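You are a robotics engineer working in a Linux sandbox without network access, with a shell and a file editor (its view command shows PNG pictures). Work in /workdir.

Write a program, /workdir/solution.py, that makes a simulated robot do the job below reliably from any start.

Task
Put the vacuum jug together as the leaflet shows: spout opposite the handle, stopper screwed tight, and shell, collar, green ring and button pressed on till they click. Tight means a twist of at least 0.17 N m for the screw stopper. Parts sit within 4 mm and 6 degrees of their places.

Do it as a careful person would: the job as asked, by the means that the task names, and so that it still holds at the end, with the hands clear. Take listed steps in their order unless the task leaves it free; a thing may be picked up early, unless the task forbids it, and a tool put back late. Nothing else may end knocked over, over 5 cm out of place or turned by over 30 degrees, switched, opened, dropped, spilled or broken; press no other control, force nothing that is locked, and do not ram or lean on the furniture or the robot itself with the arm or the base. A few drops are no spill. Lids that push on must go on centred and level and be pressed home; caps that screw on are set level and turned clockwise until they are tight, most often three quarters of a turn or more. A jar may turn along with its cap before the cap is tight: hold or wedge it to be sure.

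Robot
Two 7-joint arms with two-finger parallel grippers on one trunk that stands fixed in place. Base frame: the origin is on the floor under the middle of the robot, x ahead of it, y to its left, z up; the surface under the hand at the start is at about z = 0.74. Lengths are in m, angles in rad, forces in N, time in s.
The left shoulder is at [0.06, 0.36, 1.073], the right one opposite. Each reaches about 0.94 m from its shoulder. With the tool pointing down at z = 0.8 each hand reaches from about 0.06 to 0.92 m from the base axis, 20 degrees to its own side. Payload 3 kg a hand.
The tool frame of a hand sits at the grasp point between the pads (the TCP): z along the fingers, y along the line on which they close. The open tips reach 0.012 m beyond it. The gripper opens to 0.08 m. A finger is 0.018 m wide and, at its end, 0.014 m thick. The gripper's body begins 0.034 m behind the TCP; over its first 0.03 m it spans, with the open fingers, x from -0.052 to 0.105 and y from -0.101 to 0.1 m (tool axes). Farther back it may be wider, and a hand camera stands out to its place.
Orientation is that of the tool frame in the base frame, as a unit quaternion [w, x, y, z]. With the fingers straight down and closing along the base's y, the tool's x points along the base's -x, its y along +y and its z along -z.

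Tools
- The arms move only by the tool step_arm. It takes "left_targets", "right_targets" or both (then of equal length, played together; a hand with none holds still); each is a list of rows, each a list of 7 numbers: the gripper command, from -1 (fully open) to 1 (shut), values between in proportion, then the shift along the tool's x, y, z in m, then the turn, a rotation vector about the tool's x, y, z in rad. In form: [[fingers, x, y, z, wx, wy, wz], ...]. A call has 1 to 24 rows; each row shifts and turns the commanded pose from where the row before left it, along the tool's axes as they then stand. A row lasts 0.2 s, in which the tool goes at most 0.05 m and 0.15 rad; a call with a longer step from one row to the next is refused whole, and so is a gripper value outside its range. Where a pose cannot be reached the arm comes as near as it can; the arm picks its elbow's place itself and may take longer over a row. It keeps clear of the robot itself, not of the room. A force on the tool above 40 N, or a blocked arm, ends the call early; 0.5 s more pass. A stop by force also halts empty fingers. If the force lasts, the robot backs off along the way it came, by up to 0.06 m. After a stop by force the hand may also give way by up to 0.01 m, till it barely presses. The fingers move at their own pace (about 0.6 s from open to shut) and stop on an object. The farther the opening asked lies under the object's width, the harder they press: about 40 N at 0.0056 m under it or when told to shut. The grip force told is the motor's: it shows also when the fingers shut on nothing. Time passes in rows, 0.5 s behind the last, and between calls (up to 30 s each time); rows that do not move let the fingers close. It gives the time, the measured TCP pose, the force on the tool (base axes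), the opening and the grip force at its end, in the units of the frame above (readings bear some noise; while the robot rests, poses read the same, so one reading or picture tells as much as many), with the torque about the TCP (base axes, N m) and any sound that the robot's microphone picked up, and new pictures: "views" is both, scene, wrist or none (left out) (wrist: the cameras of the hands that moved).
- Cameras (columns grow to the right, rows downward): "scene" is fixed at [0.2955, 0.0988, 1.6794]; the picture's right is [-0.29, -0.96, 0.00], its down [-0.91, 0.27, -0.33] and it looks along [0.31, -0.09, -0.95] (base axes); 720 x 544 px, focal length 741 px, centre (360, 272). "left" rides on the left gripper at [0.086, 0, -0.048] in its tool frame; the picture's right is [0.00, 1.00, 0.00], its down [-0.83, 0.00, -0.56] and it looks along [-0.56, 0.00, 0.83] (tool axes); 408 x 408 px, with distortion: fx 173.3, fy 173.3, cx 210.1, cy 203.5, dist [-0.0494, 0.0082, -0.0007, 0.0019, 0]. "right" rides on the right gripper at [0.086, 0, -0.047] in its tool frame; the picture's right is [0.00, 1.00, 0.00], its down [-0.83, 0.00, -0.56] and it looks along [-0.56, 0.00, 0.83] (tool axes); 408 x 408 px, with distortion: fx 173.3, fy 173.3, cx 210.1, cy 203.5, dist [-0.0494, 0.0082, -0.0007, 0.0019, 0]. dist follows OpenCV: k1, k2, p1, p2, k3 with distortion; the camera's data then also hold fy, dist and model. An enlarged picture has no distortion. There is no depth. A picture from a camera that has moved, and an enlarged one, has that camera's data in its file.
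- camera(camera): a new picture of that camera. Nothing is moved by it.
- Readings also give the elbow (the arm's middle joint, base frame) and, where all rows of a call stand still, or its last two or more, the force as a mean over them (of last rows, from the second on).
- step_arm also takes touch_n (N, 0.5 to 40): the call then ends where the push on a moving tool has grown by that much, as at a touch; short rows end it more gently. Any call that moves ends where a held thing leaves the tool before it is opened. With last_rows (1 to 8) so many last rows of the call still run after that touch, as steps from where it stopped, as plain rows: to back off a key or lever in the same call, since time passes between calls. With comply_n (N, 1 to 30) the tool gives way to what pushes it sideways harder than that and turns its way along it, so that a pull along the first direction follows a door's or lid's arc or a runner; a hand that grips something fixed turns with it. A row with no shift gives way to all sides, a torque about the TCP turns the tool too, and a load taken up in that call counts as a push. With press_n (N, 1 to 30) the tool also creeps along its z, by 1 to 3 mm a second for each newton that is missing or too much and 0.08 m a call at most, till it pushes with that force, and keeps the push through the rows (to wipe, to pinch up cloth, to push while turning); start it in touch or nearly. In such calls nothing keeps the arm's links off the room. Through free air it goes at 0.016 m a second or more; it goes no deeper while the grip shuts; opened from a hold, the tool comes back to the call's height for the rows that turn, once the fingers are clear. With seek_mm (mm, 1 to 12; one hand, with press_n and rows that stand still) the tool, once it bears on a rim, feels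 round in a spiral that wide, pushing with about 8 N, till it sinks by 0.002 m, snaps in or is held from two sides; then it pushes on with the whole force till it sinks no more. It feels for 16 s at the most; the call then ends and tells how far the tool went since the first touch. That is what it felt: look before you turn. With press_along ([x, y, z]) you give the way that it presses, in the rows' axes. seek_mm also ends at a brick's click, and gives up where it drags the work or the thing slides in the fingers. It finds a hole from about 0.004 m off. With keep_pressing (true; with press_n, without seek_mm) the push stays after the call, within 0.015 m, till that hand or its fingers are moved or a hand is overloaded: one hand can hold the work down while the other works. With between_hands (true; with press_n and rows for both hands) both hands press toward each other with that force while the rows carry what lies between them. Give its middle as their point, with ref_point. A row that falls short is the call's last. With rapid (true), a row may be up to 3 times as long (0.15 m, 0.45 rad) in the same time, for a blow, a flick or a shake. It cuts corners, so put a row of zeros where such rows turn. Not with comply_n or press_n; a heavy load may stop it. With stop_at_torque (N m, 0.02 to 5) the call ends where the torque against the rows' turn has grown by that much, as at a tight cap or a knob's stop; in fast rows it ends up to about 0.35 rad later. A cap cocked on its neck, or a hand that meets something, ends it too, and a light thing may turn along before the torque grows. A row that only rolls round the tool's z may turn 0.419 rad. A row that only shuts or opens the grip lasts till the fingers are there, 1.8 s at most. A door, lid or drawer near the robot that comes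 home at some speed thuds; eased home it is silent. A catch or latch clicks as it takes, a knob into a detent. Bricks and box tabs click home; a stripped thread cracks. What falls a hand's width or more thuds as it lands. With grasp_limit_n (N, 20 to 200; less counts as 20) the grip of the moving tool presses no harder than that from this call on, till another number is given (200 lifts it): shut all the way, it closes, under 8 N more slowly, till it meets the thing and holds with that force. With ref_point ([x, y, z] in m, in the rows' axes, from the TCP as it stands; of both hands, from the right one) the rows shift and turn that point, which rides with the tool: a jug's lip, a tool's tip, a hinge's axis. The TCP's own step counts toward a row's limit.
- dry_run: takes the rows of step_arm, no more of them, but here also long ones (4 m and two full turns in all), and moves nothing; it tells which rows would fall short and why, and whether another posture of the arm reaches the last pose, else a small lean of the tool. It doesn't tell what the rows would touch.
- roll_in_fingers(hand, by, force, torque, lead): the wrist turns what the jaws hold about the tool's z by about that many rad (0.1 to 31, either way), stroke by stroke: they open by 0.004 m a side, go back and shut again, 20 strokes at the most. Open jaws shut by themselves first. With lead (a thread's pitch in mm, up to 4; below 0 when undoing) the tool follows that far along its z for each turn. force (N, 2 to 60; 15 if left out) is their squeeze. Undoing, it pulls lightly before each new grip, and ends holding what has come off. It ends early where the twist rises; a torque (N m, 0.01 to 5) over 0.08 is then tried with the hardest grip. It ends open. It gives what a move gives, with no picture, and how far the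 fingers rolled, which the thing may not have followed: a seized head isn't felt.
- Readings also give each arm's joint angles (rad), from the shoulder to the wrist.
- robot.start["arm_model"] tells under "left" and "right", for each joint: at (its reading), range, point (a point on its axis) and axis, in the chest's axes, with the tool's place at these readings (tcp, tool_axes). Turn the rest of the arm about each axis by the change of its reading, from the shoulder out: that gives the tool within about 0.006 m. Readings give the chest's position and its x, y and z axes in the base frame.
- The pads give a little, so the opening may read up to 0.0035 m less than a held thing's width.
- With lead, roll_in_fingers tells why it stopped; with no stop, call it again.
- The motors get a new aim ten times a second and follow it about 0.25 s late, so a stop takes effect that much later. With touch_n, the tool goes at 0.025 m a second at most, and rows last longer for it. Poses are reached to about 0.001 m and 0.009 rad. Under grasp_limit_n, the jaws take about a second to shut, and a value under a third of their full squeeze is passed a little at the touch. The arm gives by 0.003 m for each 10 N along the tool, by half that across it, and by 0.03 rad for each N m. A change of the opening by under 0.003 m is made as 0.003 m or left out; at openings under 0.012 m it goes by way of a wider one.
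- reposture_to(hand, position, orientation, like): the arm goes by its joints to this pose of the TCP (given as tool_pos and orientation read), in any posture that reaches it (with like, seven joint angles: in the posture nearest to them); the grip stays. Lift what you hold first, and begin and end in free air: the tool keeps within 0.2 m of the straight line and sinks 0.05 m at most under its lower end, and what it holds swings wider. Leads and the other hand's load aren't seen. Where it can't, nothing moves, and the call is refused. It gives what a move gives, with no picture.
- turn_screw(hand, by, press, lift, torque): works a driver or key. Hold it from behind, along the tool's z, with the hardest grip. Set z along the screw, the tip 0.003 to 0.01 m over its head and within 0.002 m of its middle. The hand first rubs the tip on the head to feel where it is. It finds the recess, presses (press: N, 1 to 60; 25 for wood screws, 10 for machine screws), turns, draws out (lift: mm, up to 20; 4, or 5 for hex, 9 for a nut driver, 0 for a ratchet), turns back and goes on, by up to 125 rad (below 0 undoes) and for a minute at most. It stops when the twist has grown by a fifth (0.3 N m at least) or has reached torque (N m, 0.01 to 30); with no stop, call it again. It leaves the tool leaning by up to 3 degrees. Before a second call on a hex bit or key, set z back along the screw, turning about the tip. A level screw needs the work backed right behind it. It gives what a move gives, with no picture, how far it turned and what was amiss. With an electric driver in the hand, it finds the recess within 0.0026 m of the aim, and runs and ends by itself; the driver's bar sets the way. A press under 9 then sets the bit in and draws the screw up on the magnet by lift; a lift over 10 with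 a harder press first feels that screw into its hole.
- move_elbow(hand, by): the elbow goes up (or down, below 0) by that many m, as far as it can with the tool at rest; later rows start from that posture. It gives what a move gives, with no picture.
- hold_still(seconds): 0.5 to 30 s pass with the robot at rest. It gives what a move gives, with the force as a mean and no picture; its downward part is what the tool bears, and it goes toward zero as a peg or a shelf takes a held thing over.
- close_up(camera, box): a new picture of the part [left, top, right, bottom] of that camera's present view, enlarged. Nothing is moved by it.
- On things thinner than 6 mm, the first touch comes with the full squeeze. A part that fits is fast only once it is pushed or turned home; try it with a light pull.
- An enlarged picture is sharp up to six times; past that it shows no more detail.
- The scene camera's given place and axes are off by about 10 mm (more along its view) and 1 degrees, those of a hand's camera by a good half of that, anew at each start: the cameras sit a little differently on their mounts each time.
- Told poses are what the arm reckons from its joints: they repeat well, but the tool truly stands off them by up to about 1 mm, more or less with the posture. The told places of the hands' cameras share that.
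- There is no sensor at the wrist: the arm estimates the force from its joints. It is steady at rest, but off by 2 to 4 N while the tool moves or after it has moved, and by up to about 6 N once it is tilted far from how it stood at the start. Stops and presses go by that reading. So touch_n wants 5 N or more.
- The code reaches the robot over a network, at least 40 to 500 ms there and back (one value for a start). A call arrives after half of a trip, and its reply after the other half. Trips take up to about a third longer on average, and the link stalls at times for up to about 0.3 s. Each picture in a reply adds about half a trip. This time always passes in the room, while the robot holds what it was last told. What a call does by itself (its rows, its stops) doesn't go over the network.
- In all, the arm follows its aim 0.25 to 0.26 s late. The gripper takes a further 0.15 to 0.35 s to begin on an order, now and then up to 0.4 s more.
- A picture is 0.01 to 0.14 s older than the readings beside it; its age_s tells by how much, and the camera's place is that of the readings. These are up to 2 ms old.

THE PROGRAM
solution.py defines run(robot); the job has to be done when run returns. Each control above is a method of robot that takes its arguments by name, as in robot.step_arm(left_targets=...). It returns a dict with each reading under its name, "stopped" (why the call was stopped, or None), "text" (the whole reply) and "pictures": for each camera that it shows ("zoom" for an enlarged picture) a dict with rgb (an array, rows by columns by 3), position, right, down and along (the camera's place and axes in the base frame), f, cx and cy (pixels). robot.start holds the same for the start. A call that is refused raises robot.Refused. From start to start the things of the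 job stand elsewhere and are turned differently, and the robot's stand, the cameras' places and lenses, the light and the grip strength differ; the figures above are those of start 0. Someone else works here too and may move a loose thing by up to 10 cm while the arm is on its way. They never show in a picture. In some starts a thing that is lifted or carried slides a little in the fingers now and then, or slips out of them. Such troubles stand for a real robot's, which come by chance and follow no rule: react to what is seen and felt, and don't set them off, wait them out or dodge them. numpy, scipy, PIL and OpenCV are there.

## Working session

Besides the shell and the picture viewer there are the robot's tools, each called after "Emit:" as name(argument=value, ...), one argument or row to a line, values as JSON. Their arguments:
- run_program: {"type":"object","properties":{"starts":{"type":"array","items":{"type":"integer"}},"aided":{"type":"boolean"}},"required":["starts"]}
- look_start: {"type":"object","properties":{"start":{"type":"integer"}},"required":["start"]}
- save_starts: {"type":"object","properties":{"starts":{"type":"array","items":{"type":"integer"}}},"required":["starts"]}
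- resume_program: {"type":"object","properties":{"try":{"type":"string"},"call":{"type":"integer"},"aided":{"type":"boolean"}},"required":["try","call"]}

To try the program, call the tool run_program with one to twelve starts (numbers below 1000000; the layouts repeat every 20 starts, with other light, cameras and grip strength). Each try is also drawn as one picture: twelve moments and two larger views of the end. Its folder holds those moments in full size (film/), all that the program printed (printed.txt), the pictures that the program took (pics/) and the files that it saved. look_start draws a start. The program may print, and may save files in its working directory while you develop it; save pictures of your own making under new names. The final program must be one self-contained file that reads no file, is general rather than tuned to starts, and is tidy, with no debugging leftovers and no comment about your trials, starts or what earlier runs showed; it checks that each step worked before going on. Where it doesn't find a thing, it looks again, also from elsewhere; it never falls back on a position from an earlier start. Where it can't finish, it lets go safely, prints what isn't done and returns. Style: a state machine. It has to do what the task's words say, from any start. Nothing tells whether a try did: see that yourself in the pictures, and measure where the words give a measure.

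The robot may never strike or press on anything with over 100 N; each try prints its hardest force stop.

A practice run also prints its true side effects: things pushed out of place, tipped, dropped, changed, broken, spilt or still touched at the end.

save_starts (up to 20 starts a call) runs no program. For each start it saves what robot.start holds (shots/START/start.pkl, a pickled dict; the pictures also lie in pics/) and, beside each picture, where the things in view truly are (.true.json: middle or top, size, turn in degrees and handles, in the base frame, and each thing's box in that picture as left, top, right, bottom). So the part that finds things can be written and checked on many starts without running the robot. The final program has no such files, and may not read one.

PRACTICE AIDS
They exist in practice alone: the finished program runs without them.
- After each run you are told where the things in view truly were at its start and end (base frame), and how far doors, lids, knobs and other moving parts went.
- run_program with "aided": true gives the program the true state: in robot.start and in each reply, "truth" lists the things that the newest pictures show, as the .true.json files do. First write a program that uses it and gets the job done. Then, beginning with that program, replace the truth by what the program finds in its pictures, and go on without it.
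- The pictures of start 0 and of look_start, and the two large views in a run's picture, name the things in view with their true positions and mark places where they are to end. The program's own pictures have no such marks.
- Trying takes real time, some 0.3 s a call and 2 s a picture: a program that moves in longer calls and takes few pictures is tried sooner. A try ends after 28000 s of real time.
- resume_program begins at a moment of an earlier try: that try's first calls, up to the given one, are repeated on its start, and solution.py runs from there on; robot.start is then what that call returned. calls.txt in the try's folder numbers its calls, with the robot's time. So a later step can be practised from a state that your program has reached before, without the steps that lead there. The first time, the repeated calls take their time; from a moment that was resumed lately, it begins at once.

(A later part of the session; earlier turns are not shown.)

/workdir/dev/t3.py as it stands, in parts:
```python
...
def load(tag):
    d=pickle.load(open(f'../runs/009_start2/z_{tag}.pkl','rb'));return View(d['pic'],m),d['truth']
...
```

View /workdir/v/a.png

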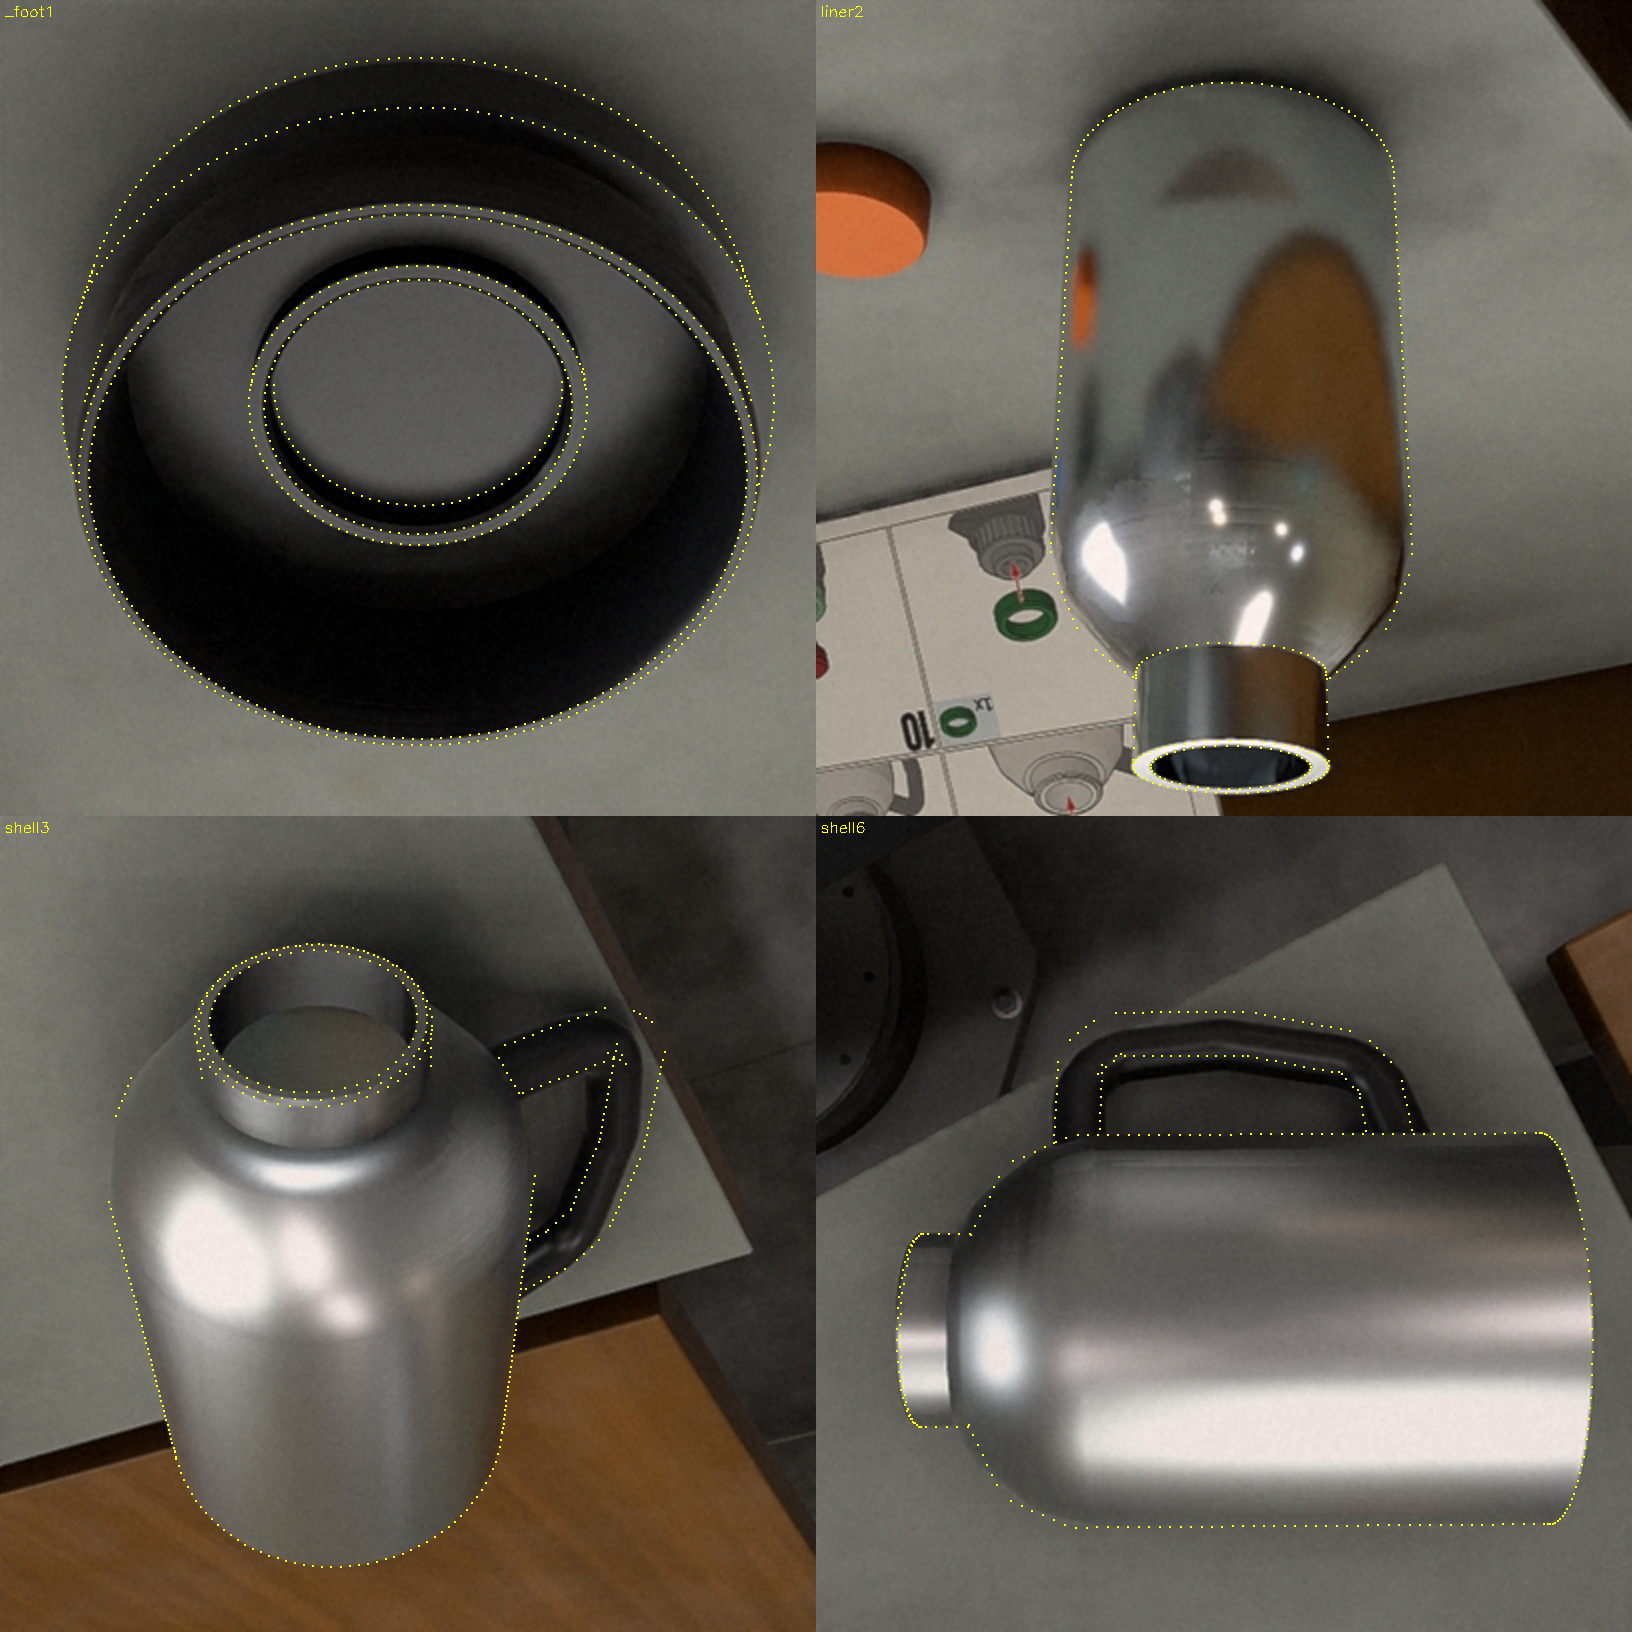

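```bash
cd /workdir; ls; ls src dev runs; wc -l src/* dev/*.py; cat src/a_base.py src/b_shapes.py
```

```text
dev
pics
runs
shots
solution.py
src
start0
v
dev:
harness.py
m008.npy
sheet.py
survey_prog.py
t1.py
t2.py
t3.py
t4.py
vis0.py
xlib.py

runs:
002_start4
003_start12
004_start12
005_start12
006_start12
007_start12
008_start2
009_start2
010_start20
010_start21
010_start23
010_start25
010_start27
010_start29
010_start32
010_start33
010_start34
010_start39

src:
a_base.py
b_shapes.py
c_view.py
  101 src/a_base.py
  106 src/b_shapes.py
  191 src/c_view.py
   27 dev/harness.py
   11 dev/sheet.py
   12 dev/survey_prog.py
   20 dev/t1.py
   23 dev/t2.py
   35 dev/t3.py
   11 dev/t4.py
   43 dev/vis0.py
   83 dev/xlib.py
  663 total
"""Assembles the vacuum jug.

The parts are found with the hand cameras by matching their known shapes. A state
machine then takes them through the leaflet's steps and checks each one.
Lengths are in m and angles in rad, save for the outlines of the parts (mm).
"""
import itertools

import cv2
import numpy as np
from scipy.optimize import least_squares
from scipy.spatial.transform import Rotation

MM = 0.001
TABLE_Z = 0.74
UP = np.array([0.0, 0.0, 1.0])


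class Trouble(Exception):
    """A step cannot go on as it was planned."""


# ---------------------------------------------------------------- geometry

def turn(vector):
    return Rotation.from_rotvec(vector).as_matrix()


def turn_z(angle):
    return turn(angle * UP)


def turn_of(matrix):
    return Rotation.from_matrix(matrix).as_rotvec()


def unit(vector):
    return vector / np.maximum(np.linalg.norm(vector, axis=-1, keepdims=True), 1e-12)


def wrap(angle):
    return (angle + np.pi) % (2 * np.pi) - np.pi


def bearing(vector):
    return float(np.arctan2(vector[1], vector[0]))


def heading(angle):
    return np.array([np.cos(angle), np.sin(angle), 0.0])


def apart(a, b):
    """Distance of two points as seen from above."""
    return float(np.hypot(a[0] - b[0], a[1] - b[1]))


class Pose:
    def __init__(self, p=(0, 0, 0), R=np.eye(3)):
        self.p = np.array(p, float)
        self.R = np.array(R, float)

    def __matmul__(self, other):
        return Pose(self.p + self.R @ other.p, self.R @ other.R)

    def inverse(self):
        return Pose(-self.R.T @ self.p, self.R.T)

    def place(self, points):
        return np.asarray(points) @ self.R.T + self.p

    def local(self, points):
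        return (np.asarray(points) - self.p) @ self.R

    def raised(self, by):
        return Pose(self.p + by * UP, self.R)

    def at_height(self, z):
        return self.raised(z - self.p[2])

    @property
    def axis(self):
        return self.R[:, 2]

    @property
    def yaw(self):
        return bearing(self.R[:, 0])

    @property
    def tilt(self):
        return float(np.arccos(np.clip(self.axis[2], -1, 1)))


def upright(p, yaw=0.0):
    return Pose(p, turn_z(yaw))


def tool_down(p, yaw, pitch=0.0):
    """Tool pose with the fingers down and the hand camera facing along yaw."""
    return Pose(p, turn_z(yaw) @ np.diag([-1.0, 1.0, -1.0]) @ turn([0, pitch, 0]))


# ---------------------------------------------------------------- the parts

class Shape:
    """A solid of revolution, perhaps with a handle or a spout.

    outline: the closed section, anticlockwise in (radius, height).
    rims: the circles of the outline that show as edges.
    rods: (from, to, radius) of what stands out from the side; a bare edge has radius 0.
    """
    CELL = 0.25 * MM

    def __init__(self, outline, rims, rods=()):
        self.outline = np.array(outline) * MM
        self.rims = np.array(rims) * MM
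        self.rods = [(np.array(a) * MM, np.array(b) * MM, r * MM) for a, b, r in rods]
        self.radius, self.height = self.outline.max(0)
        self.span = np.hypot(self.radius, self.height / 2)
        self.middle = self.height / 2 * UP
        solid = np.zeros((int(self.height / self.CELL) + 5, int(self.radius / self.CELL) + 4), np.uint8)
        cv2.fillPoly(solid, [np.round(self.outline / self.CELL + [0, 2]).astype(np.int32)], 1)
        self.solid = cv2.erode(solid, np.ones((3, 3), np.uint8)).astype(bool)
        around = np.array([heading(a) for a in np.arange(16) * np.pi / 8])
        self.hull = np.vstack([r * around + z * UP for r, z in self.outline])

    def hidden(self, points, eye):
        steps = np.r_[0.6, 1.1, np.arange(1.8, 2 * self.span / MM, 1.3)] * MM
        rays = points[:, None] + unit(eye - points)[:, None] * steps[:, None]
        rows = np.clip(rays[..., 2] / self.CELL + 2.5, 0, self.solid.shape[0] - 1).astype(int)
        cols = np.hypot(rays[..., 0], rays[..., 1]) / self.CELL + 0.5
        return self.solid[rows, np.minimum(cols, self.solid.shape[1] - 1).astype(int)].any(1)

    def edges(self, eye, spacing, rods=False):
        """Points, tangents and edge numbers of what an eye (own frame) sees of the shape."""
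        lines = []

        def add_line(a, b):
            count = int(np.linalg.norm(b - a) / spacing)
            share = (np.arange(count)[:, None] + 0.5) / max(count, 1)
            lines.append((a + share * (b - a), np.tile(unit(b - a), (count, 1))))

        for r, z in self.rims:
            angles = np.linspace(0, 2 * np.pi, max(8, int(2 * np.pi * r / spacing)), endpoint=False)
            c, s = np.cos(angles), np.sin(angles)
            lines.append((np.c_[r * c, r * s, z + 0 * c], np.c_[-s, c, 0 * c]))
        for (r0, z0), (r1, z1) in zip(self.outline, np.roll(self.outline, -1, 0)):
            if z1 - z0 < 4 * MM or r0 == r1 == 0:
                continue
            cosine = (r0 + (r1 - r0) / (z1 - z0) * (eye[2] - z0)) / max(np.hypot(*eye[:2]), 1e-6)
            if abs(cosine) < 0.98:
                for side in (-1, 1):
                    out = heading(bearing(eye) + side * np.arccos(cosine))
                    add_line(*[r0 * out + z0 * UP, r1 * out + z1 * UP][::side])
        for a, b, r in self.rods if rods else ():
            out = r * unit(np.cross(b - a, eye - a))
            add_line(a + out, b + out)
            if r:
                add_line(b - out, a - out)
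        points, tangents = (np.vstack(part) for part in zip(*lines))
        numbers = np.concatenate([np.full(len(line[0]), i) for i, line in enumerate(lines)])
        seen = ~self.hidden(points, eye)
        return points[seen], tangents[seen], numbers[seen]


HANDLE = [(-53, 0, 128), (-86, 0, 128), (-95, 0, 119), (-95, 0, 78), (-88, 0, 47), (-78, 0, 39), (-53, 0, 36)]
SPOUT = [(28, -13.5, 45.5), (50, -4.2, 45.5), (50, 4.2, 45.5), (28, 13.5, 45.5)]

SHAPES = {
    "foot": Shape(
        [(0, 0), (52.5, 0), (52.5, 17), (48, 17), (48, 32.8), (47.1, 34), (45.7, 34), (45.7, 5),
         (25.6, 5), (25.6, 11), (23.3, 11), (22.3, 10), (22.3, 5), (0, 5)],
        [(52.5, 0), (52.5, 17), (47.1, 34), (45.7, 34), (25.6, 11), (23.3, 11), (22.3, 5)]),
    "cushion": Shape(
        [(0, 0), (20.8, 0), (21.6, 1), (21.6, 15), (20.8, 16), (0, 16)],
        [(21.6, 1), (21.6, 15), (20.8, 16)]),
    "liner": Shape(
        [(0, 0), (39, 0), (43, 5), (43, 115), (36, 131), (22, 142), (22, 164), (18, 164),
         (18, 140), (40, 112), (40, 6), (0, 6)],
        [(43, 5), (22, 142), (22, 164), (18, 164)]),
    "shell": Shape(
        [(52.5, 0), (52.5, 126), (45, 143), (26, 153), (26, 167), (25, 168), (22.8, 168),
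         (22.8, 151), (42, 140), (48.5, 125), (48.5, 0)],
        [(52.5, 0), (48.5, 0), (26, 167), (25, 168), (22.8, 168)],
        [(a, b, 6.5) for a, b in zip(HANDLE, HANDLE[1:])]),
    "seal": Shape(
        [(14.5, 0), (17.3, 0), (17.3, 6), (24.6, 6), (24.6, 13), (23.7, 14), (14.5, 14)],
        [(24.6, 6), (24.6, 13), (23.7, 14), (14.5, 14)]),
    "collar": Shape(
        [(26.6, 0), (30, 0), (30, 45.5), (28.7, 47), (21.4, 47), (20.2, 45.9), (20.2, 22), (26.6, 22)],
        [(30, 0), (30, 45.5), (28.7, 47), (21.4, 47), (20.2, 45.9)],
        [(a, b, 0) for a, b in zip(SPOUT, SPOUT[1:])]),
    "basket": Shape(
        [(0, 0), (12, 0), (14, 2), (14, 50), (19.25, 50), (19.25, 53), (4, 53), (4, 81.5), (2.8, 83), (0, 83)],
        [(14, 2), (19.25, 50), (19.25, 53), (2.8, 83)]),
    "stopper": Shape(
        [(7, 0), (18, 0), (19.2, 1.5), (19.2, 18.5), (25.2, 18.5), (25.2, 35), (24, 36), (16, 36),
         (16, 43), (15.1, 44), (9.55, 44), (9.55, 34), (0, 34), (0, 20), (7, 20)],
        [(19.2, 1.5), (25.2, 18.5), (24, 36), (16, 36), (16, 43), (15.1, 44), (9.55, 44)]),
    "ring": Shape(
        [(16.5, 0), (23.5, 0), (23.5, 9.5), (22.1, 11), (16.5, 11)],
        [(23.5, 0), (16.5, 0), (23.5, 9.5), (22.1, 11), (16.5, 11)]),
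    "button": Shape(
        [(0, 0), (8, 0), (9, 1.2), (9, 9.2), (14, 9.2), (14, 19), (8, 21), (0, 21.6)],
        [(14, 9.2), (14, 19)]),
}
```

```bash
cd /workdir; cat src/c_view.py; cat dev/harness.py; cat dev/xlib.py; cat dev/sheet.py
```

```text
# ---------------------------------------------------------------- pictures

def box_corners(xs, ys, zs):
    return np.array(list(itertools.product(xs, ys, zs)))


class View:
    """A picture of a hand camera. Its pose follows the camera's calibration."""
    BINS = 8

    def __init__(self, picture, camera, opening):
        self.camera = camera
        self.rgb = picture["rgb"]
        axes = np.column_stack([picture["right"], picture["down"], picture["along"]])
        self.told = Pose(picture["position"], Rotation.from_matrix(axes).as_matrix())
        self.f = picture["f"]
        self.centre = np.array([picture["cx"], picture["cy"]])
        self.dist = np.array(picture.get("dist", np.zeros(5)))
        self.tone = cv2.GaussianBlur(np.sqrt(self.rgb.astype(np.float32) + 6), (0, 0), 0.8)
        self.slope = [cv2.Sobel(self.tone, -1, 1, 0) / 8, cv2.Sobel(self.tone, -1, 0, 1) / 8]
        self.faint = 0.06 + 2.0 * float(np.percentile(np.linalg.norm(self.slope[0], axis=2), 40))
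        self.maps = {}
        self.clear = np.ones(self.rgb.shape[:2], np.uint8)
        self.clear[[0, 1, -2, -1], :] = self.clear[:, [0, 1, -2, -1]] = 0
        self.hide_gripper(opening)

    @property
    def pose(self):
        return self.told @ self.camera.fix

    @property
    def tool(self):
        return self.told @ self.camera.mount.inverse()

    def project(self, points, pose=None):
        v = (pose or self.pose).local(points)
        xy = v[..., :2] / np.maximum(v[..., 2:], 1e-3)
        if self.dist.any():
            k1, k2, p1, p2, _ = self.dist
            x, y = xy[..., 0], xy[..., 1]
            r2 = np.minimum(x * x + y * y, 4.0)
            gain = 1 + r2 * (k1 + k2 * r2) + 2 * (p1 * y + p2 * x)
            xy = np.stack([x * gain + p2 * r2, y * gain + p1 * r2], -1)
        return xy * self.f + self.centre

    def on_plane(self, pixels, z):
        """Where the rays through these pixels meet the level plane at height z."""
        xy = (np.asarray(pixels, float).reshape(-1, 1, 2) - self.centre) / self.f
        xy = cv2.undistortPoints(xy, np.eye(3), self.dist)[:, 0]
        pose = self.pose
        rays = np.c_[xy, np.ones(len(xy))] @ pose.R.T
        return pose.p + rays * ((z - pose.p[2]) / np.minimum(rays[:, 2:], -1e-3))

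    def pixel_size(self, point):
        return max(self.pose.local(point)[2], 0.01) / self.f

    def index(self, pixels):
        """Row and column of each pixel; what lies outside falls on the masked border."""
        rows, cols = self.clear.shape
        return (np.clip(pixels[..., 1] + 0.5, 0, rows - 1).astype(np.int32),
                np.clip(pixels[..., 0] + 0.5, 0, cols - 1).astype(np.int32))

    def hide(self, points):
        """Leaves out of all matching what the convex body with these points covers."""
        pixels = np.clip(self.project(points), -4000, 4000).astype(np.int32)
        hull = cv2.convexHull(pixels)
        cv2.fillConvexPoly(self.clear, hull, 0)
        cv2.polylines(self.clear, [hull], True, 0, 5)

    def hide_gripper(self, opening):
        tool, half = self.tool, opening / 2
        for side in (-1, 1):
            tip = box_corners([-0.0095, 0.0095], [half, half + 0.016], [-0.008, 0.0125])
            root = box_corners([-0.011, 0.011], [half + 0.008, half + 0.028], [-0.036])
            self.hide(tool.place(tip * [1, side, 1]))
            self.hide(tool.place(np.vstack([tip[::2], root]) * [1, side, 1]))
        self.hide(tool.place(box_corners([-0.02, 0.022], [-0.1, 0.1], [-0.033, -0.06])))

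    def edge_map(self, slack):
        """How plainly an edge of each direction passes within slack pixels of each pixel."""
        slack = int(round(slack))
        if slack not in self.maps:
            angles = np.arange(self.BINS) * np.pi / self.BINS
            across = [np.linalg.norm(np.cos(a) * self.slope[1] - np.sin(a) * self.slope[0], axis=2) for a in angles]
            disc = cv2.getStructuringElement(cv2.MORPH_ELLIPSE, (2 * (slack // 2) + 1,) * 2)
            layers = []
            for k, strength in enumerate(across):
                excess = np.maximum(strength - across[(k + self.BINS // 2) % self.BINS] - 0.3 * self.faint, 0)
                layer = cv2.dilate(excess / (excess + 1.5 * self.faint), disc)
                layers.append(cv2.GaussianBlur(layer, (0, 0), 0.3 + 0.4 * slack))
            self.maps[slack] = (np.array(layers) * 255).astype(np.uint8)
        return self.maps[slack]

    def edges_of(self, shape, pose, pixels_apart, rods=False):
        """The shape's edges in the base frame, with their pixels and directions in the picture."""
        spacing = max(pixels_apart * self.pixel_size(pose.place(shape.middle)), 0.8 * MM)
        points, tangents, numbers = shape.edges(pose.local(self.pose.p), spacing, rods)
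        pixels = self.project(pose.place(points))
        along = unit(self.project(pose.place(points + 0.1 * MM * tangents)) - pixels)
        return pose.place(points), pixels, along, numbers

    def agreement(self, shape, pose, shifts, step, pixels_apart, rods=False):
        """For each shift of the shape: how well its edges show, and how much of it is in view."""
        points, _, along, _ = self.edges_of(shape, pose, pixels_apart, rods)
        bins = np.round(np.arctan2(along[:, 1], along[:, 0]) * self.BINS / np.pi).astype(int) % self.BINS
        rows, cols = self.index(self.project(points + shifts[:, None]))
        clear = self.clear[rows, cols]
        shown = self.edge_map(step / self.pixel_size(pose.place(shape.middle)))[bins, rows, cols]
        count = clear.sum(1)
        return (shown * clear).sum(1) / 255 / np.maximum(count, 1), count / max(len(points), 1)

    def nearest_edges(self, pixels, along, reach):
        """Distance to the likeliest edge across each model point, and how plain that edge is."""
        normals = along[:, ::-1] * [1, -1]
        offsets = np.arange(-2 * reach - 2, 2 * reach + 2.1, 0.5)
        band = 0
        for slide in (-2, 0, 2):
            at = (pixels + slide * along)[:, None] + offsets[:, None] * normals[:, None]
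            band = band + cv2.remap(self.tone, at.astype(np.float32), None, cv2.INTER_CUBIC,
                                    borderMode=cv2.BORDER_REPLICATE) / 3
        slope = np.linalg.norm(np.gradient(band, 0.5, axis=1), axis=2)
        left, mid, right = slope[:, :-2], slope[:, 1:-1], slope[:, 2:]
        plain = mid / (mid + self.faint) * ((mid >= left) & (mid > right) & (mid > 0.5 * self.faint))
        best = (plain ** 2 * np.exp(-0.5 * (offsets[1:-1] / reach) ** 2)).argmax(1)
        at = np.arange(len(best)), best
        bend = np.minimum(left[at] - 2 * mid[at] + right[at], -1e-9)
        return normals, offsets[1:-1][best] + 0.25 * np.clip((left[at] - right[at]) / bend, -2, 2), plain[at]


def grid(step, reach_x, reach_y, reach_z=0.0):
    axes = [np.arange(-int(r / step + 0.5), int(r / step + 0.5) + 1) * step for r in (reach_x, reach_y, reach_z)]
    return np.stack(np.meshgrid(*axes, indexing="ij"), -1).reshape(-1, 3)


def agreement(views, shape, pose, shifts, step, pixels_apart, rods=False):
    """Agreement over several views; a shape that is hardly in view counts for little."""
    total, weight = 0, 0.1 * len(views)
    for view in views:
        shown, share = view.agreement(shape, pose, shifts, step, pixels_apart, rods)
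        total, weight = total + shown * share, weight + share
    return total / weight


def best_match(views, shape, poses, shifts, step, pixels_apart=6, rods=False):
    scores = [agreement(views, shape, pose, shifts, step, pixels_apart, rods) for pose in poses]
    i, j = np.unravel_index(np.argmax(scores), (len(poses), len(shifts)))
    return Pose(poses[i].p + shifts[j], poses[i].R), scores[i][j]


def fit(views, shape, start, doubt, prior=None, rods=False):
    """Fits the shape's edges to the views and tells what share of them is really there.

    doubt: how far the pose may be from the prior, along and about the base axes.
    Every edge may lie a little wider or narrower than the model has it.
    """
    pose, prior = start, prior or start
    stiffness = 1 / np.maximum(doubt, 1e-6)
    for reach in (3.0, 2.0, 1.5, 1.2):
        slopes, gaps, plain, groups, slop = [], [], [], [], []
        for view in views:
            points, pixels, along, numbers = view.edges_of(shape, pose, 5, rods)
            keep = view.clear[view.index(pixels)] > 0
            if keep.sum() < 10:
                continue
            points, pixels, along = points[keep], pixels[keep], along[keep]
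            normals, gap, strength = view.nearest_edges(pixels, along, reach)
            moves = [np.tile(axis, (len(points), 1)) for axis in np.eye(3)]
            moves += [np.cross(axis, points - pose.p) for axis in np.eye(3)]
            slopes.append(np.array([((view.project(points + 1e-5 * move) - pixels) * normals).sum(1) / 1e-5
                                    for move in moves]).T)
            gaps.append(gap)
            plain.append(strength)
            _, group = np.unique(numbers[keep], return_inverse=True)
            groups.append(group + len(slop))
            slop += [0.2 + 0.05 * MM / view.pixel_size(pose.p)] * (group.max() + 1)
        if not gaps:
            return start, 0.0
        gaps, plain = np.concatenate(gaps), np.concatenate(plain)
        design = np.hstack([np.vstack(slopes), np.eye(len(slop))[np.concatenate(groups)]])
        ridge = np.r_[stiffness, 1 / np.array(slop)] ** 2
        wanted = np.r_[prior.p - pose.p, turn_of(prior.R @ pose.R.T), np.zeros(len(slop))]
        left = gaps
        for scale in (reach, reach / 2, 0.6, 0.6):
            weight = plain ** 2 / (1 + (left / scale) ** 2) ** 2 / 0.6 ** 2
            change = np.linalg.solve(design.T @ (design * weight[:, None]) + np.diag(ridge),
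                                     design.T @ (weight * gaps) + ridge * wanted)
            left = gaps - design @ change
        pose = Pose(pose.p + change[:3], turn(change[3:6]) @ pose.R)
    return pose, float(np.mean((plain > 0.45) * np.exp(-(left / 0.9) ** 2)))

import sys,glob,pickle,json,os,time,re
import numpy as np,cv2
np.set_printoptions(suppress=True,precision=3,linewidth=170)
def source(upto='z'):
    return '\n'.join(open(f).read().rstrip('\n')+'\n' for f in sorted(glob.glob('/workdir/src/[a-z]_*.py')) if os.path.basename(f)[0]<=upto)
exec(compile(source(),'solution.py','exec'))
from sheet import sheet
NAMES={'jug foot':'foot','liner cushion':'cushion','mirrored flask liner':'liner','neck seal':'seal','tea leaf basket':'basket','steel jug shell':'shell','spout collar':'collar','screw stopper':'stopper','marker ring':'ring','pouring button':'button'}
LONG={v:k for k,v in NAMES.items()}
class Cam:
    def __init__(s,m=np.zeros(6),hand='left'):
        s.fix=Pose(m[:3],turn(m[3:6]))
        s.mount=Pose([0.0856,0,-0.0483] if hand=='left' else [0.0853,0,-0.0463],np.array([[0,-0.8272,-0.5619],[1,0,0],[0,-0.5619,0.8272]]))
def true_pose(name,t):
    a=np.radians(t['yaw']);c=np.array(t['centre'])
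    if name=='shell' and t['tilt']>45:
        ax=heading(a-np.pi/2);h=-heading(a)*np.cos(0.49)-UP*np.sin(0.49);mid=c-0.0245*h;mid[2]=0.7925
        return Pose(mid-0.084*ax,np.column_stack([-h,np.cross(ax,-h),ax]))
    c=c+heading(a)*{'shell':0.0245,'collar':-0.01}.get(name,0);c[2]=t['foot_top_z'][0]
    return upright(c,a)
def overlay(view,shape,pose,img=None,col=(0,255,255),k=2,rods=True,apart=5):
    if img is None: img=cv2.resize(view.rgb[:,:,::-1],None,fx=k,fy=k,interpolation=cv2.INTER_CUBIC)
    _,px,_,_=view.edges_of(shape,pose,apart,rods)
    for u,c in zip(px,view.clear[view.index(px)]):
        q=np.round((u+0.5)*k-0.5).astype(int)
        if 0<=q[0]<img.shape[1] and 0<=q[1]<img.shape[0]: img[q[1]:q[1]+2,q[0]:q[0]+2]=col if c else (255,0,255)
    return img
import numpy as np, cv2, pickle, time
from scipy.spatial.transform import Rotation as Rot
def qR(q): return Rot.from_quat([q[1],q[2],q[3],q[0]]).as_matrix()
def Rq(R):
    q=Rot.from_matrix(R).as_quat(); return [float(q[3]),float(q[0]),float(q[1]),float(q[2])]
def down(yaw,pitch=0.0):
    c,s=np.cos(yaw),np.sin(yaw)
    R=np.array([[-c,-s,0],[-s,c,0],[0,0,-1.]])
    return R@Rot.from_rotvec([0,pitch,0]).as_matrix()
CAM=np.array([0.086,0,-0.048]); LOOK=np.array([-0.5614,0,0.8275])
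class Arm:
    def __init__(s,robot,hand):
        s.r=robot;s.h=hand;s.g=-1.0;s.take(robot.start);s.cp,s.cR=s.p,s.R;s.n=0;s.truth={}
        s.tr(robot.start)
    def tr(s,o):
        for t in o.get('truth',[]) or []: s.truth[t['name']]=t
    def take(s,o):
        s.o=o;s.p=np.array(o[s.h+'_tool_pos']);s.R=qR(o[s.h+'_orientation']);s.w=o[s.h+'_grip_width'];s.F=np.array(o[s.h+'_force']);return o
    def rows(s,way,v=0.045,w=0.14):
        p,R=s.cp,s.cR;out=[]
        for P,Q in way:
            P=np.array(P,float)
            rv=Rot.from_matrix(R.T@Q).as_rotvec()
            n=max(1,int(np.ceil(max(np.linalg.norm(P-p)/v,np.linalg.norm(rv)/w))))
            d=(P-p)/n;dR=Rot.from_rotvec(rv/n).as_matrix()
            for i in range(n):
                out.append([s.g,*map(float,R.T@d),*map(float,rv/n)]);R=R@dR
            p=P
        return out
    def step(s,rows,**k):
        o=s.take(s.r.step_arm(**{s.h+'_targets':rows},**k));s.tr(o)
        for r in rows:
            s.cp=s.cp+s.cR@np.array(r[1:4]);s.cR=s.cR@Rot.from_rotvec(r[4:]).as_matrix()
        if o['stopped'] or 'press_n' in k or 'comply_n' in k or np.linalg.norm(s.cp-s.p)>0.025: s.cp,s.cR=s.p,s.R
        return o
    def go(s,P,Q=None,v=0.045,w=0.14,quiet=False,**k):
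        Q=s.R if Q is None else Q
        for _ in range(6):
            rows=s.rows([(P,Q)],v,w)
            o=s.step(rows[:24],**k)
            if len(rows)<=24 or o['stopped']: break
        if not quiet: print('go',np.round(P,4),'err mm',((s.p-P)*1e3).round(1),'rot',Rot.from_matrix(s.R@Q.T).as_rotvec().round(4),'F',s.F,'w',s.w,o['stopped'],'t',o['t'])
        return o
    def grip(s,g,**k):
        s.g=g;o=s.step([[g,0,0,0,0,0,0]],**k);print('grip',g,s.w,o[s.h+'_grip_force'],s.F,o['stopped']);return o
    def aim(s,T,yaw,pitch,dist):
        R=down(yaw,pitch);return np.array(T)-dist*R@LOOK-R@CAM,R
    def camera(s):
        Rc=s.R@np.array([[0,-0.8275,-0.5614],[1,0,0],[0,-0.5614,0.8275]]);return s.p+s.R@CAM,Rc
    def zoom(s,T,rad,tag):
        c,Rc=s.camera();v=Rc.T@(np.array(T)-c);x,y=v[:2]/v[2];r2=x*x+y*y;k=1-0.0494*r2+0.0082*r2*r2
        u=210.1+173.3*x*k;w=203.5+173.3*y*k;h=max(34,173.3*rad/v[2])
        u=np.clip(u,h,408-h);w=np.clip(w,h,408-h)
        o=s.r.close_up(camera=s.h,box=[int(u-h),int(w-h),int(u-h)+int(2*h),int(w-h)+int(2*h)]);s.tr(o)
        pickle.dump(dict(pic=o['pictures']['zoom'],p=s.p,R=s.R,truth=dict(s.truth)),open(f'z_{tag}.pkl','wb'));return o
    def shot(s,tag):
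        o=s.r.camera(camera=s.h);s.tr(o)
        pickle.dump(dict(pic=o['pictures'][s.h],p=s.p,R=s.R,truth=dict(s.truth)),open(f'w_{tag}.pkl','wb'));return o
def sounds(o): return [l for l in o['text'].split('\n') if 'sound' in l.lower() or 'click' in l.lower() or 'heard' in l.lower()]
def tru(A,*names):
    for n in names:
        t=A.truth.get(n)
        if t: print('   T',n,t['centre'],'yaw',t['yaw'],'tilt',t['tilt'],t['foot_top_z'])
def creep(A,n,d,fmax,**k):
    F0=A.F.copy()
    for i in range(n):
        o=A.step([[A.g,0,0,d,0,0,0]],**k)
        print('   z %.4f xy %s dF %s w %.4f'%(A.p[2],A.p[:2].round(4),(A.F-F0).round(1),A.w),sounds(o),o['stopped'] or '')
        if A.F[2]-F0[2]>fmax or o['stopped']: break
def pick(A,c,gz,yaw,force=20,hi=0.98,op=-1.0):
    A.g=op
    A.go([A.p[0],A.p[1],max(hi,A.p[2])],quiet=True)
    A.go([c[0],c[1],hi],down(yaw),quiet=True)
    A.go([c[0],c[1],gz+0.03],down(yaw),quiet=True)
    A.go([c[0],c[1],gz],down(yaw),v=0.015)
    A.grip(1.0,grasp_limit_n=force)
    A.go([c[0],c[1],hi],down(yaw),quiet=True)
def opening(w): return 1-2*w/0.08
def axis(t,off):
    a=np.radians(t['yaw']);return np.array(t['centre'][:2])+off*np.array([np.cos(a),np.sin(a)])

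def tell(o): print('   >>',' | '.join(l for l in o['text'].split('\n') if not any(l.startswith(k) for k in ('chest','left_joint ','right_joint ','left_elbow','right_elbow'))))
def tell1(o,h): print('   >>',' | '.join(l for l in o['text'].split('\n') if not any(l.startswith(k) for k in ('chest',h+'_joint ',h+' joints',h+'_elbow','right_' if h=='left' else 'left_'))))
import sys,pickle,cv2,numpy as np
def sheet(ims,cols,out,labels=None,size=None):
    ims=[cv2.resize(i,size,interpolation=cv2.INTER_AREA) if size else i.copy() for i in ims]
    if labels:
        for i,l in zip(ims,labels): cv2.putText(i,str(l),(4,16),0,0.5,(0,255,255),1)
    while len(ims)%cols: ims.append(np.zeros_like(ims[0]))
    cv2.imwrite(out,np.vstack([np.hstack(ims[i:i+cols]) for i in range(0,len(ims),cols)]))
if __name__=='__main__':
    fs=sys.argv[2:]
    ims=[pickle.load(open(f,'rb'))['pic']['rgb'][:,:,::-1].copy() if f.endswith('pkl') else cv2.imread(f) for f in fs]
    sheet(ims,int(sys.argv[1]),'/workdir/v/a.png',[f.split('/')[-1][:-4] for f in fs],size=ims[0].shape[1::-1])
```

```bash
cd /workdir; cat shots/12/pics/*left*.true.json | head -c 1800; echo; ls runs/005_start12 runs/007_start12; tail -5 runs/007_start12/calls.txt | cut -c1-300; sed -n 55,66p runs/005_start12/calls.txt | cut -c1-200; python3 - <<E
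import pickle
s=pickle.load(open('shots/12/start.pkl','rb'))
print(s.keys()); print(s['arm_model']['left'])
E
```

```text
{"time_s": 0.0, "things": [{"name": "jug foot", "centre": [0.445, 0.048, 0.757], "size": [0.105, 0.105, 0.034], "yaw": -91.0, "tilt": 0, "foot_top_z": [0.74, 0.774], "box": [70, 36, 139, 112]}, {"name": "liner cushion", "centre": [0.545, -0.304, 0.748], "size": [0.043, 0.043, 0.016], "yaw": 147.0, "tilt": 0, "foot_top_z": [0.74, 0.756]}, {"name": "mirrored flask liner", "centre": [0.611, 0.184, 0.822], "size": [0.086, 0.086, 0.164], "yaw": 29.0, "tilt": 0, "foot_top_z": [0.74, 0.904], "box": [160, 147, 210, 218]}, {"name": "neck seal", "centre": [0.604, 0.047, 0.747], "size": [0.049, 0.049, 0.014], "yaw": -108.0, "tilt": 0, "foot_top_z": [0.74, 0.754], "box": [117, 152, 141, 174]}, {"name": "tea leaf basket", "centre": [0.456, -0.182, 0.781], "size": [0.039, 0.039, 0.083], "yaw": 12.0, "tilt": 0, "foot_top_z": [0.74, 0.823], "box": [-3, 86, 5, 97]}, {"name": "steel jug shell", "centre": [0.434, 0.2, 0.824], "size": [0.154, 0.105, 0.168], "yaw": -31.0, "tilt": 0, "foot_top_z": [0.74, 0.908], "handles": [[0.377, 0.233, 0.825]], "box": [131, -13, 223, 126]}, {"name": "spout collar", "centre": [0.442, -0.101, 0.763], "size": [0.08, 0.06, 0.047], "yaw": -171.0, "tilt": 0, "foot_top_z": [0.74, 0.787], "box": [-3, 51, 55, 106]}, {"name": "screw stopper", "centre": [0.269, 0.039, 0.762], "size": [0.052, 0.052, 0.044], "yaw": 6.0, "tilt": 0, "foot_top_z": [0.74, 0.784]}, {"name": "marker ring", "centre": [0.27, -0.077, 0.745], "size": [0.047, 0.047, 0.011], "yaw": -14.0, "tilt": 0, "foot_top_z": [0.74, 0.751]}, {"name": "pouring button", "centre": [0.325, -0.222, 0.751], "size": [0.028, 0.028, 0.022], "yaw": 64.0, "tilt": 0, "foot_top_z": [0.74, 0.761]}, {"name":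 "oval serving board", "centre": [0.568, -0.51, 0.832], "size": [0.32, 0.154, 0.018], "yaw": -90.0, "tilt": 89, "foot_
runs/005_start12:
calls.txt
film
film.png
pics
printed.txt
solution.py
w_c0.pkl
w_c1.pkl
w_c2.pkl
w_l0.pkl
w_l1.pkl
w_s0.pkl
w_s1.pkl
w_s2.pkl
z_jugside.pkl
z_shellside.pkl

runs/007_start12:
calls.txt
film
film.png
pics
printed.txt
solution.py
z_a.pkl
z_b.pkl
z_c.pkl
z_top0.pkl
z_top1.pkl
z_top2.pkl
96 134.2 s step_arm
97 135.1 s step_arm
98 136.0 s step_arm
99 137.0 s step_arm
100 137.2 s close_up
55 69.5 s step_arm
56 71.4 s step_arm
57 73.1 s step_arm
58 73.3 s camera
59 75.0 s step_arm
60 77.8 s step_arm
61 78.0 s close_up
62 85.2 s step_arm
63 85.4 s camera
64 86.3 s step_arm
65 87.2 s step_arm
66 88.1 s step_arm
dict_keys(['stopped', 'text', 't', 'left_tool_pos', 'left_orientation', 'left_force', 'left_moment', 'left_grip_width', 'left_grip_force', 'left_joint angles', 'left_elbow', 'right_tool_pos', 'right_orientation', 'right_force', 'right_moment', 'right_grip_width', 'right_grip_force', 'right_joint angles', 'right_elbow', 'chest position', 'chest axes', 'pictures', 'arm_model'])
{'at': [0.13963, -0.15499, 0.11257, 2.23332, 0.02007, 1.06221, 0.24103], 'range': [[-2.86234, 2.86234], [-1.72788, 1.72788], [-2.86234, 2.86234], [0.10472, 3.03687], [-2.86234, 2.86234], [-0.57596, 3.12414], [-3.64774, 2.07694]], 'point': [[0.06, 0.36, 0.0], [0.06, 0.36, 0.0], [0.0117, 0.3668, 0.3122], [0.0906, 0.3463, 0.3249], [0.4549, 0.255, 0.21], [0.4549, 0.255, 0.21], [0.5404, 0.234, 0.103]], 'axis': [[0.0, 0.0, -1.0], [0.1391, 0.9903, 0.0], [0.1529, -0.0215, -0.988], [0.2482, 0.9686, 0.0173], [-0.8482, 0.2086, 0.4868], [0.2388, 0.9711, -0.0001], [-0.0002, 0.0002, 1.0]], 'slides': [False, False, False, False, False, False, False], 'tcp': [0.5404, 0.234, 0.003], 'tool_axes':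 [[-1.0, 0.0001, -0.0002], [0.0001, 1.0, -0.0002], [0.0002, -0.0002, -1.0]]}
```

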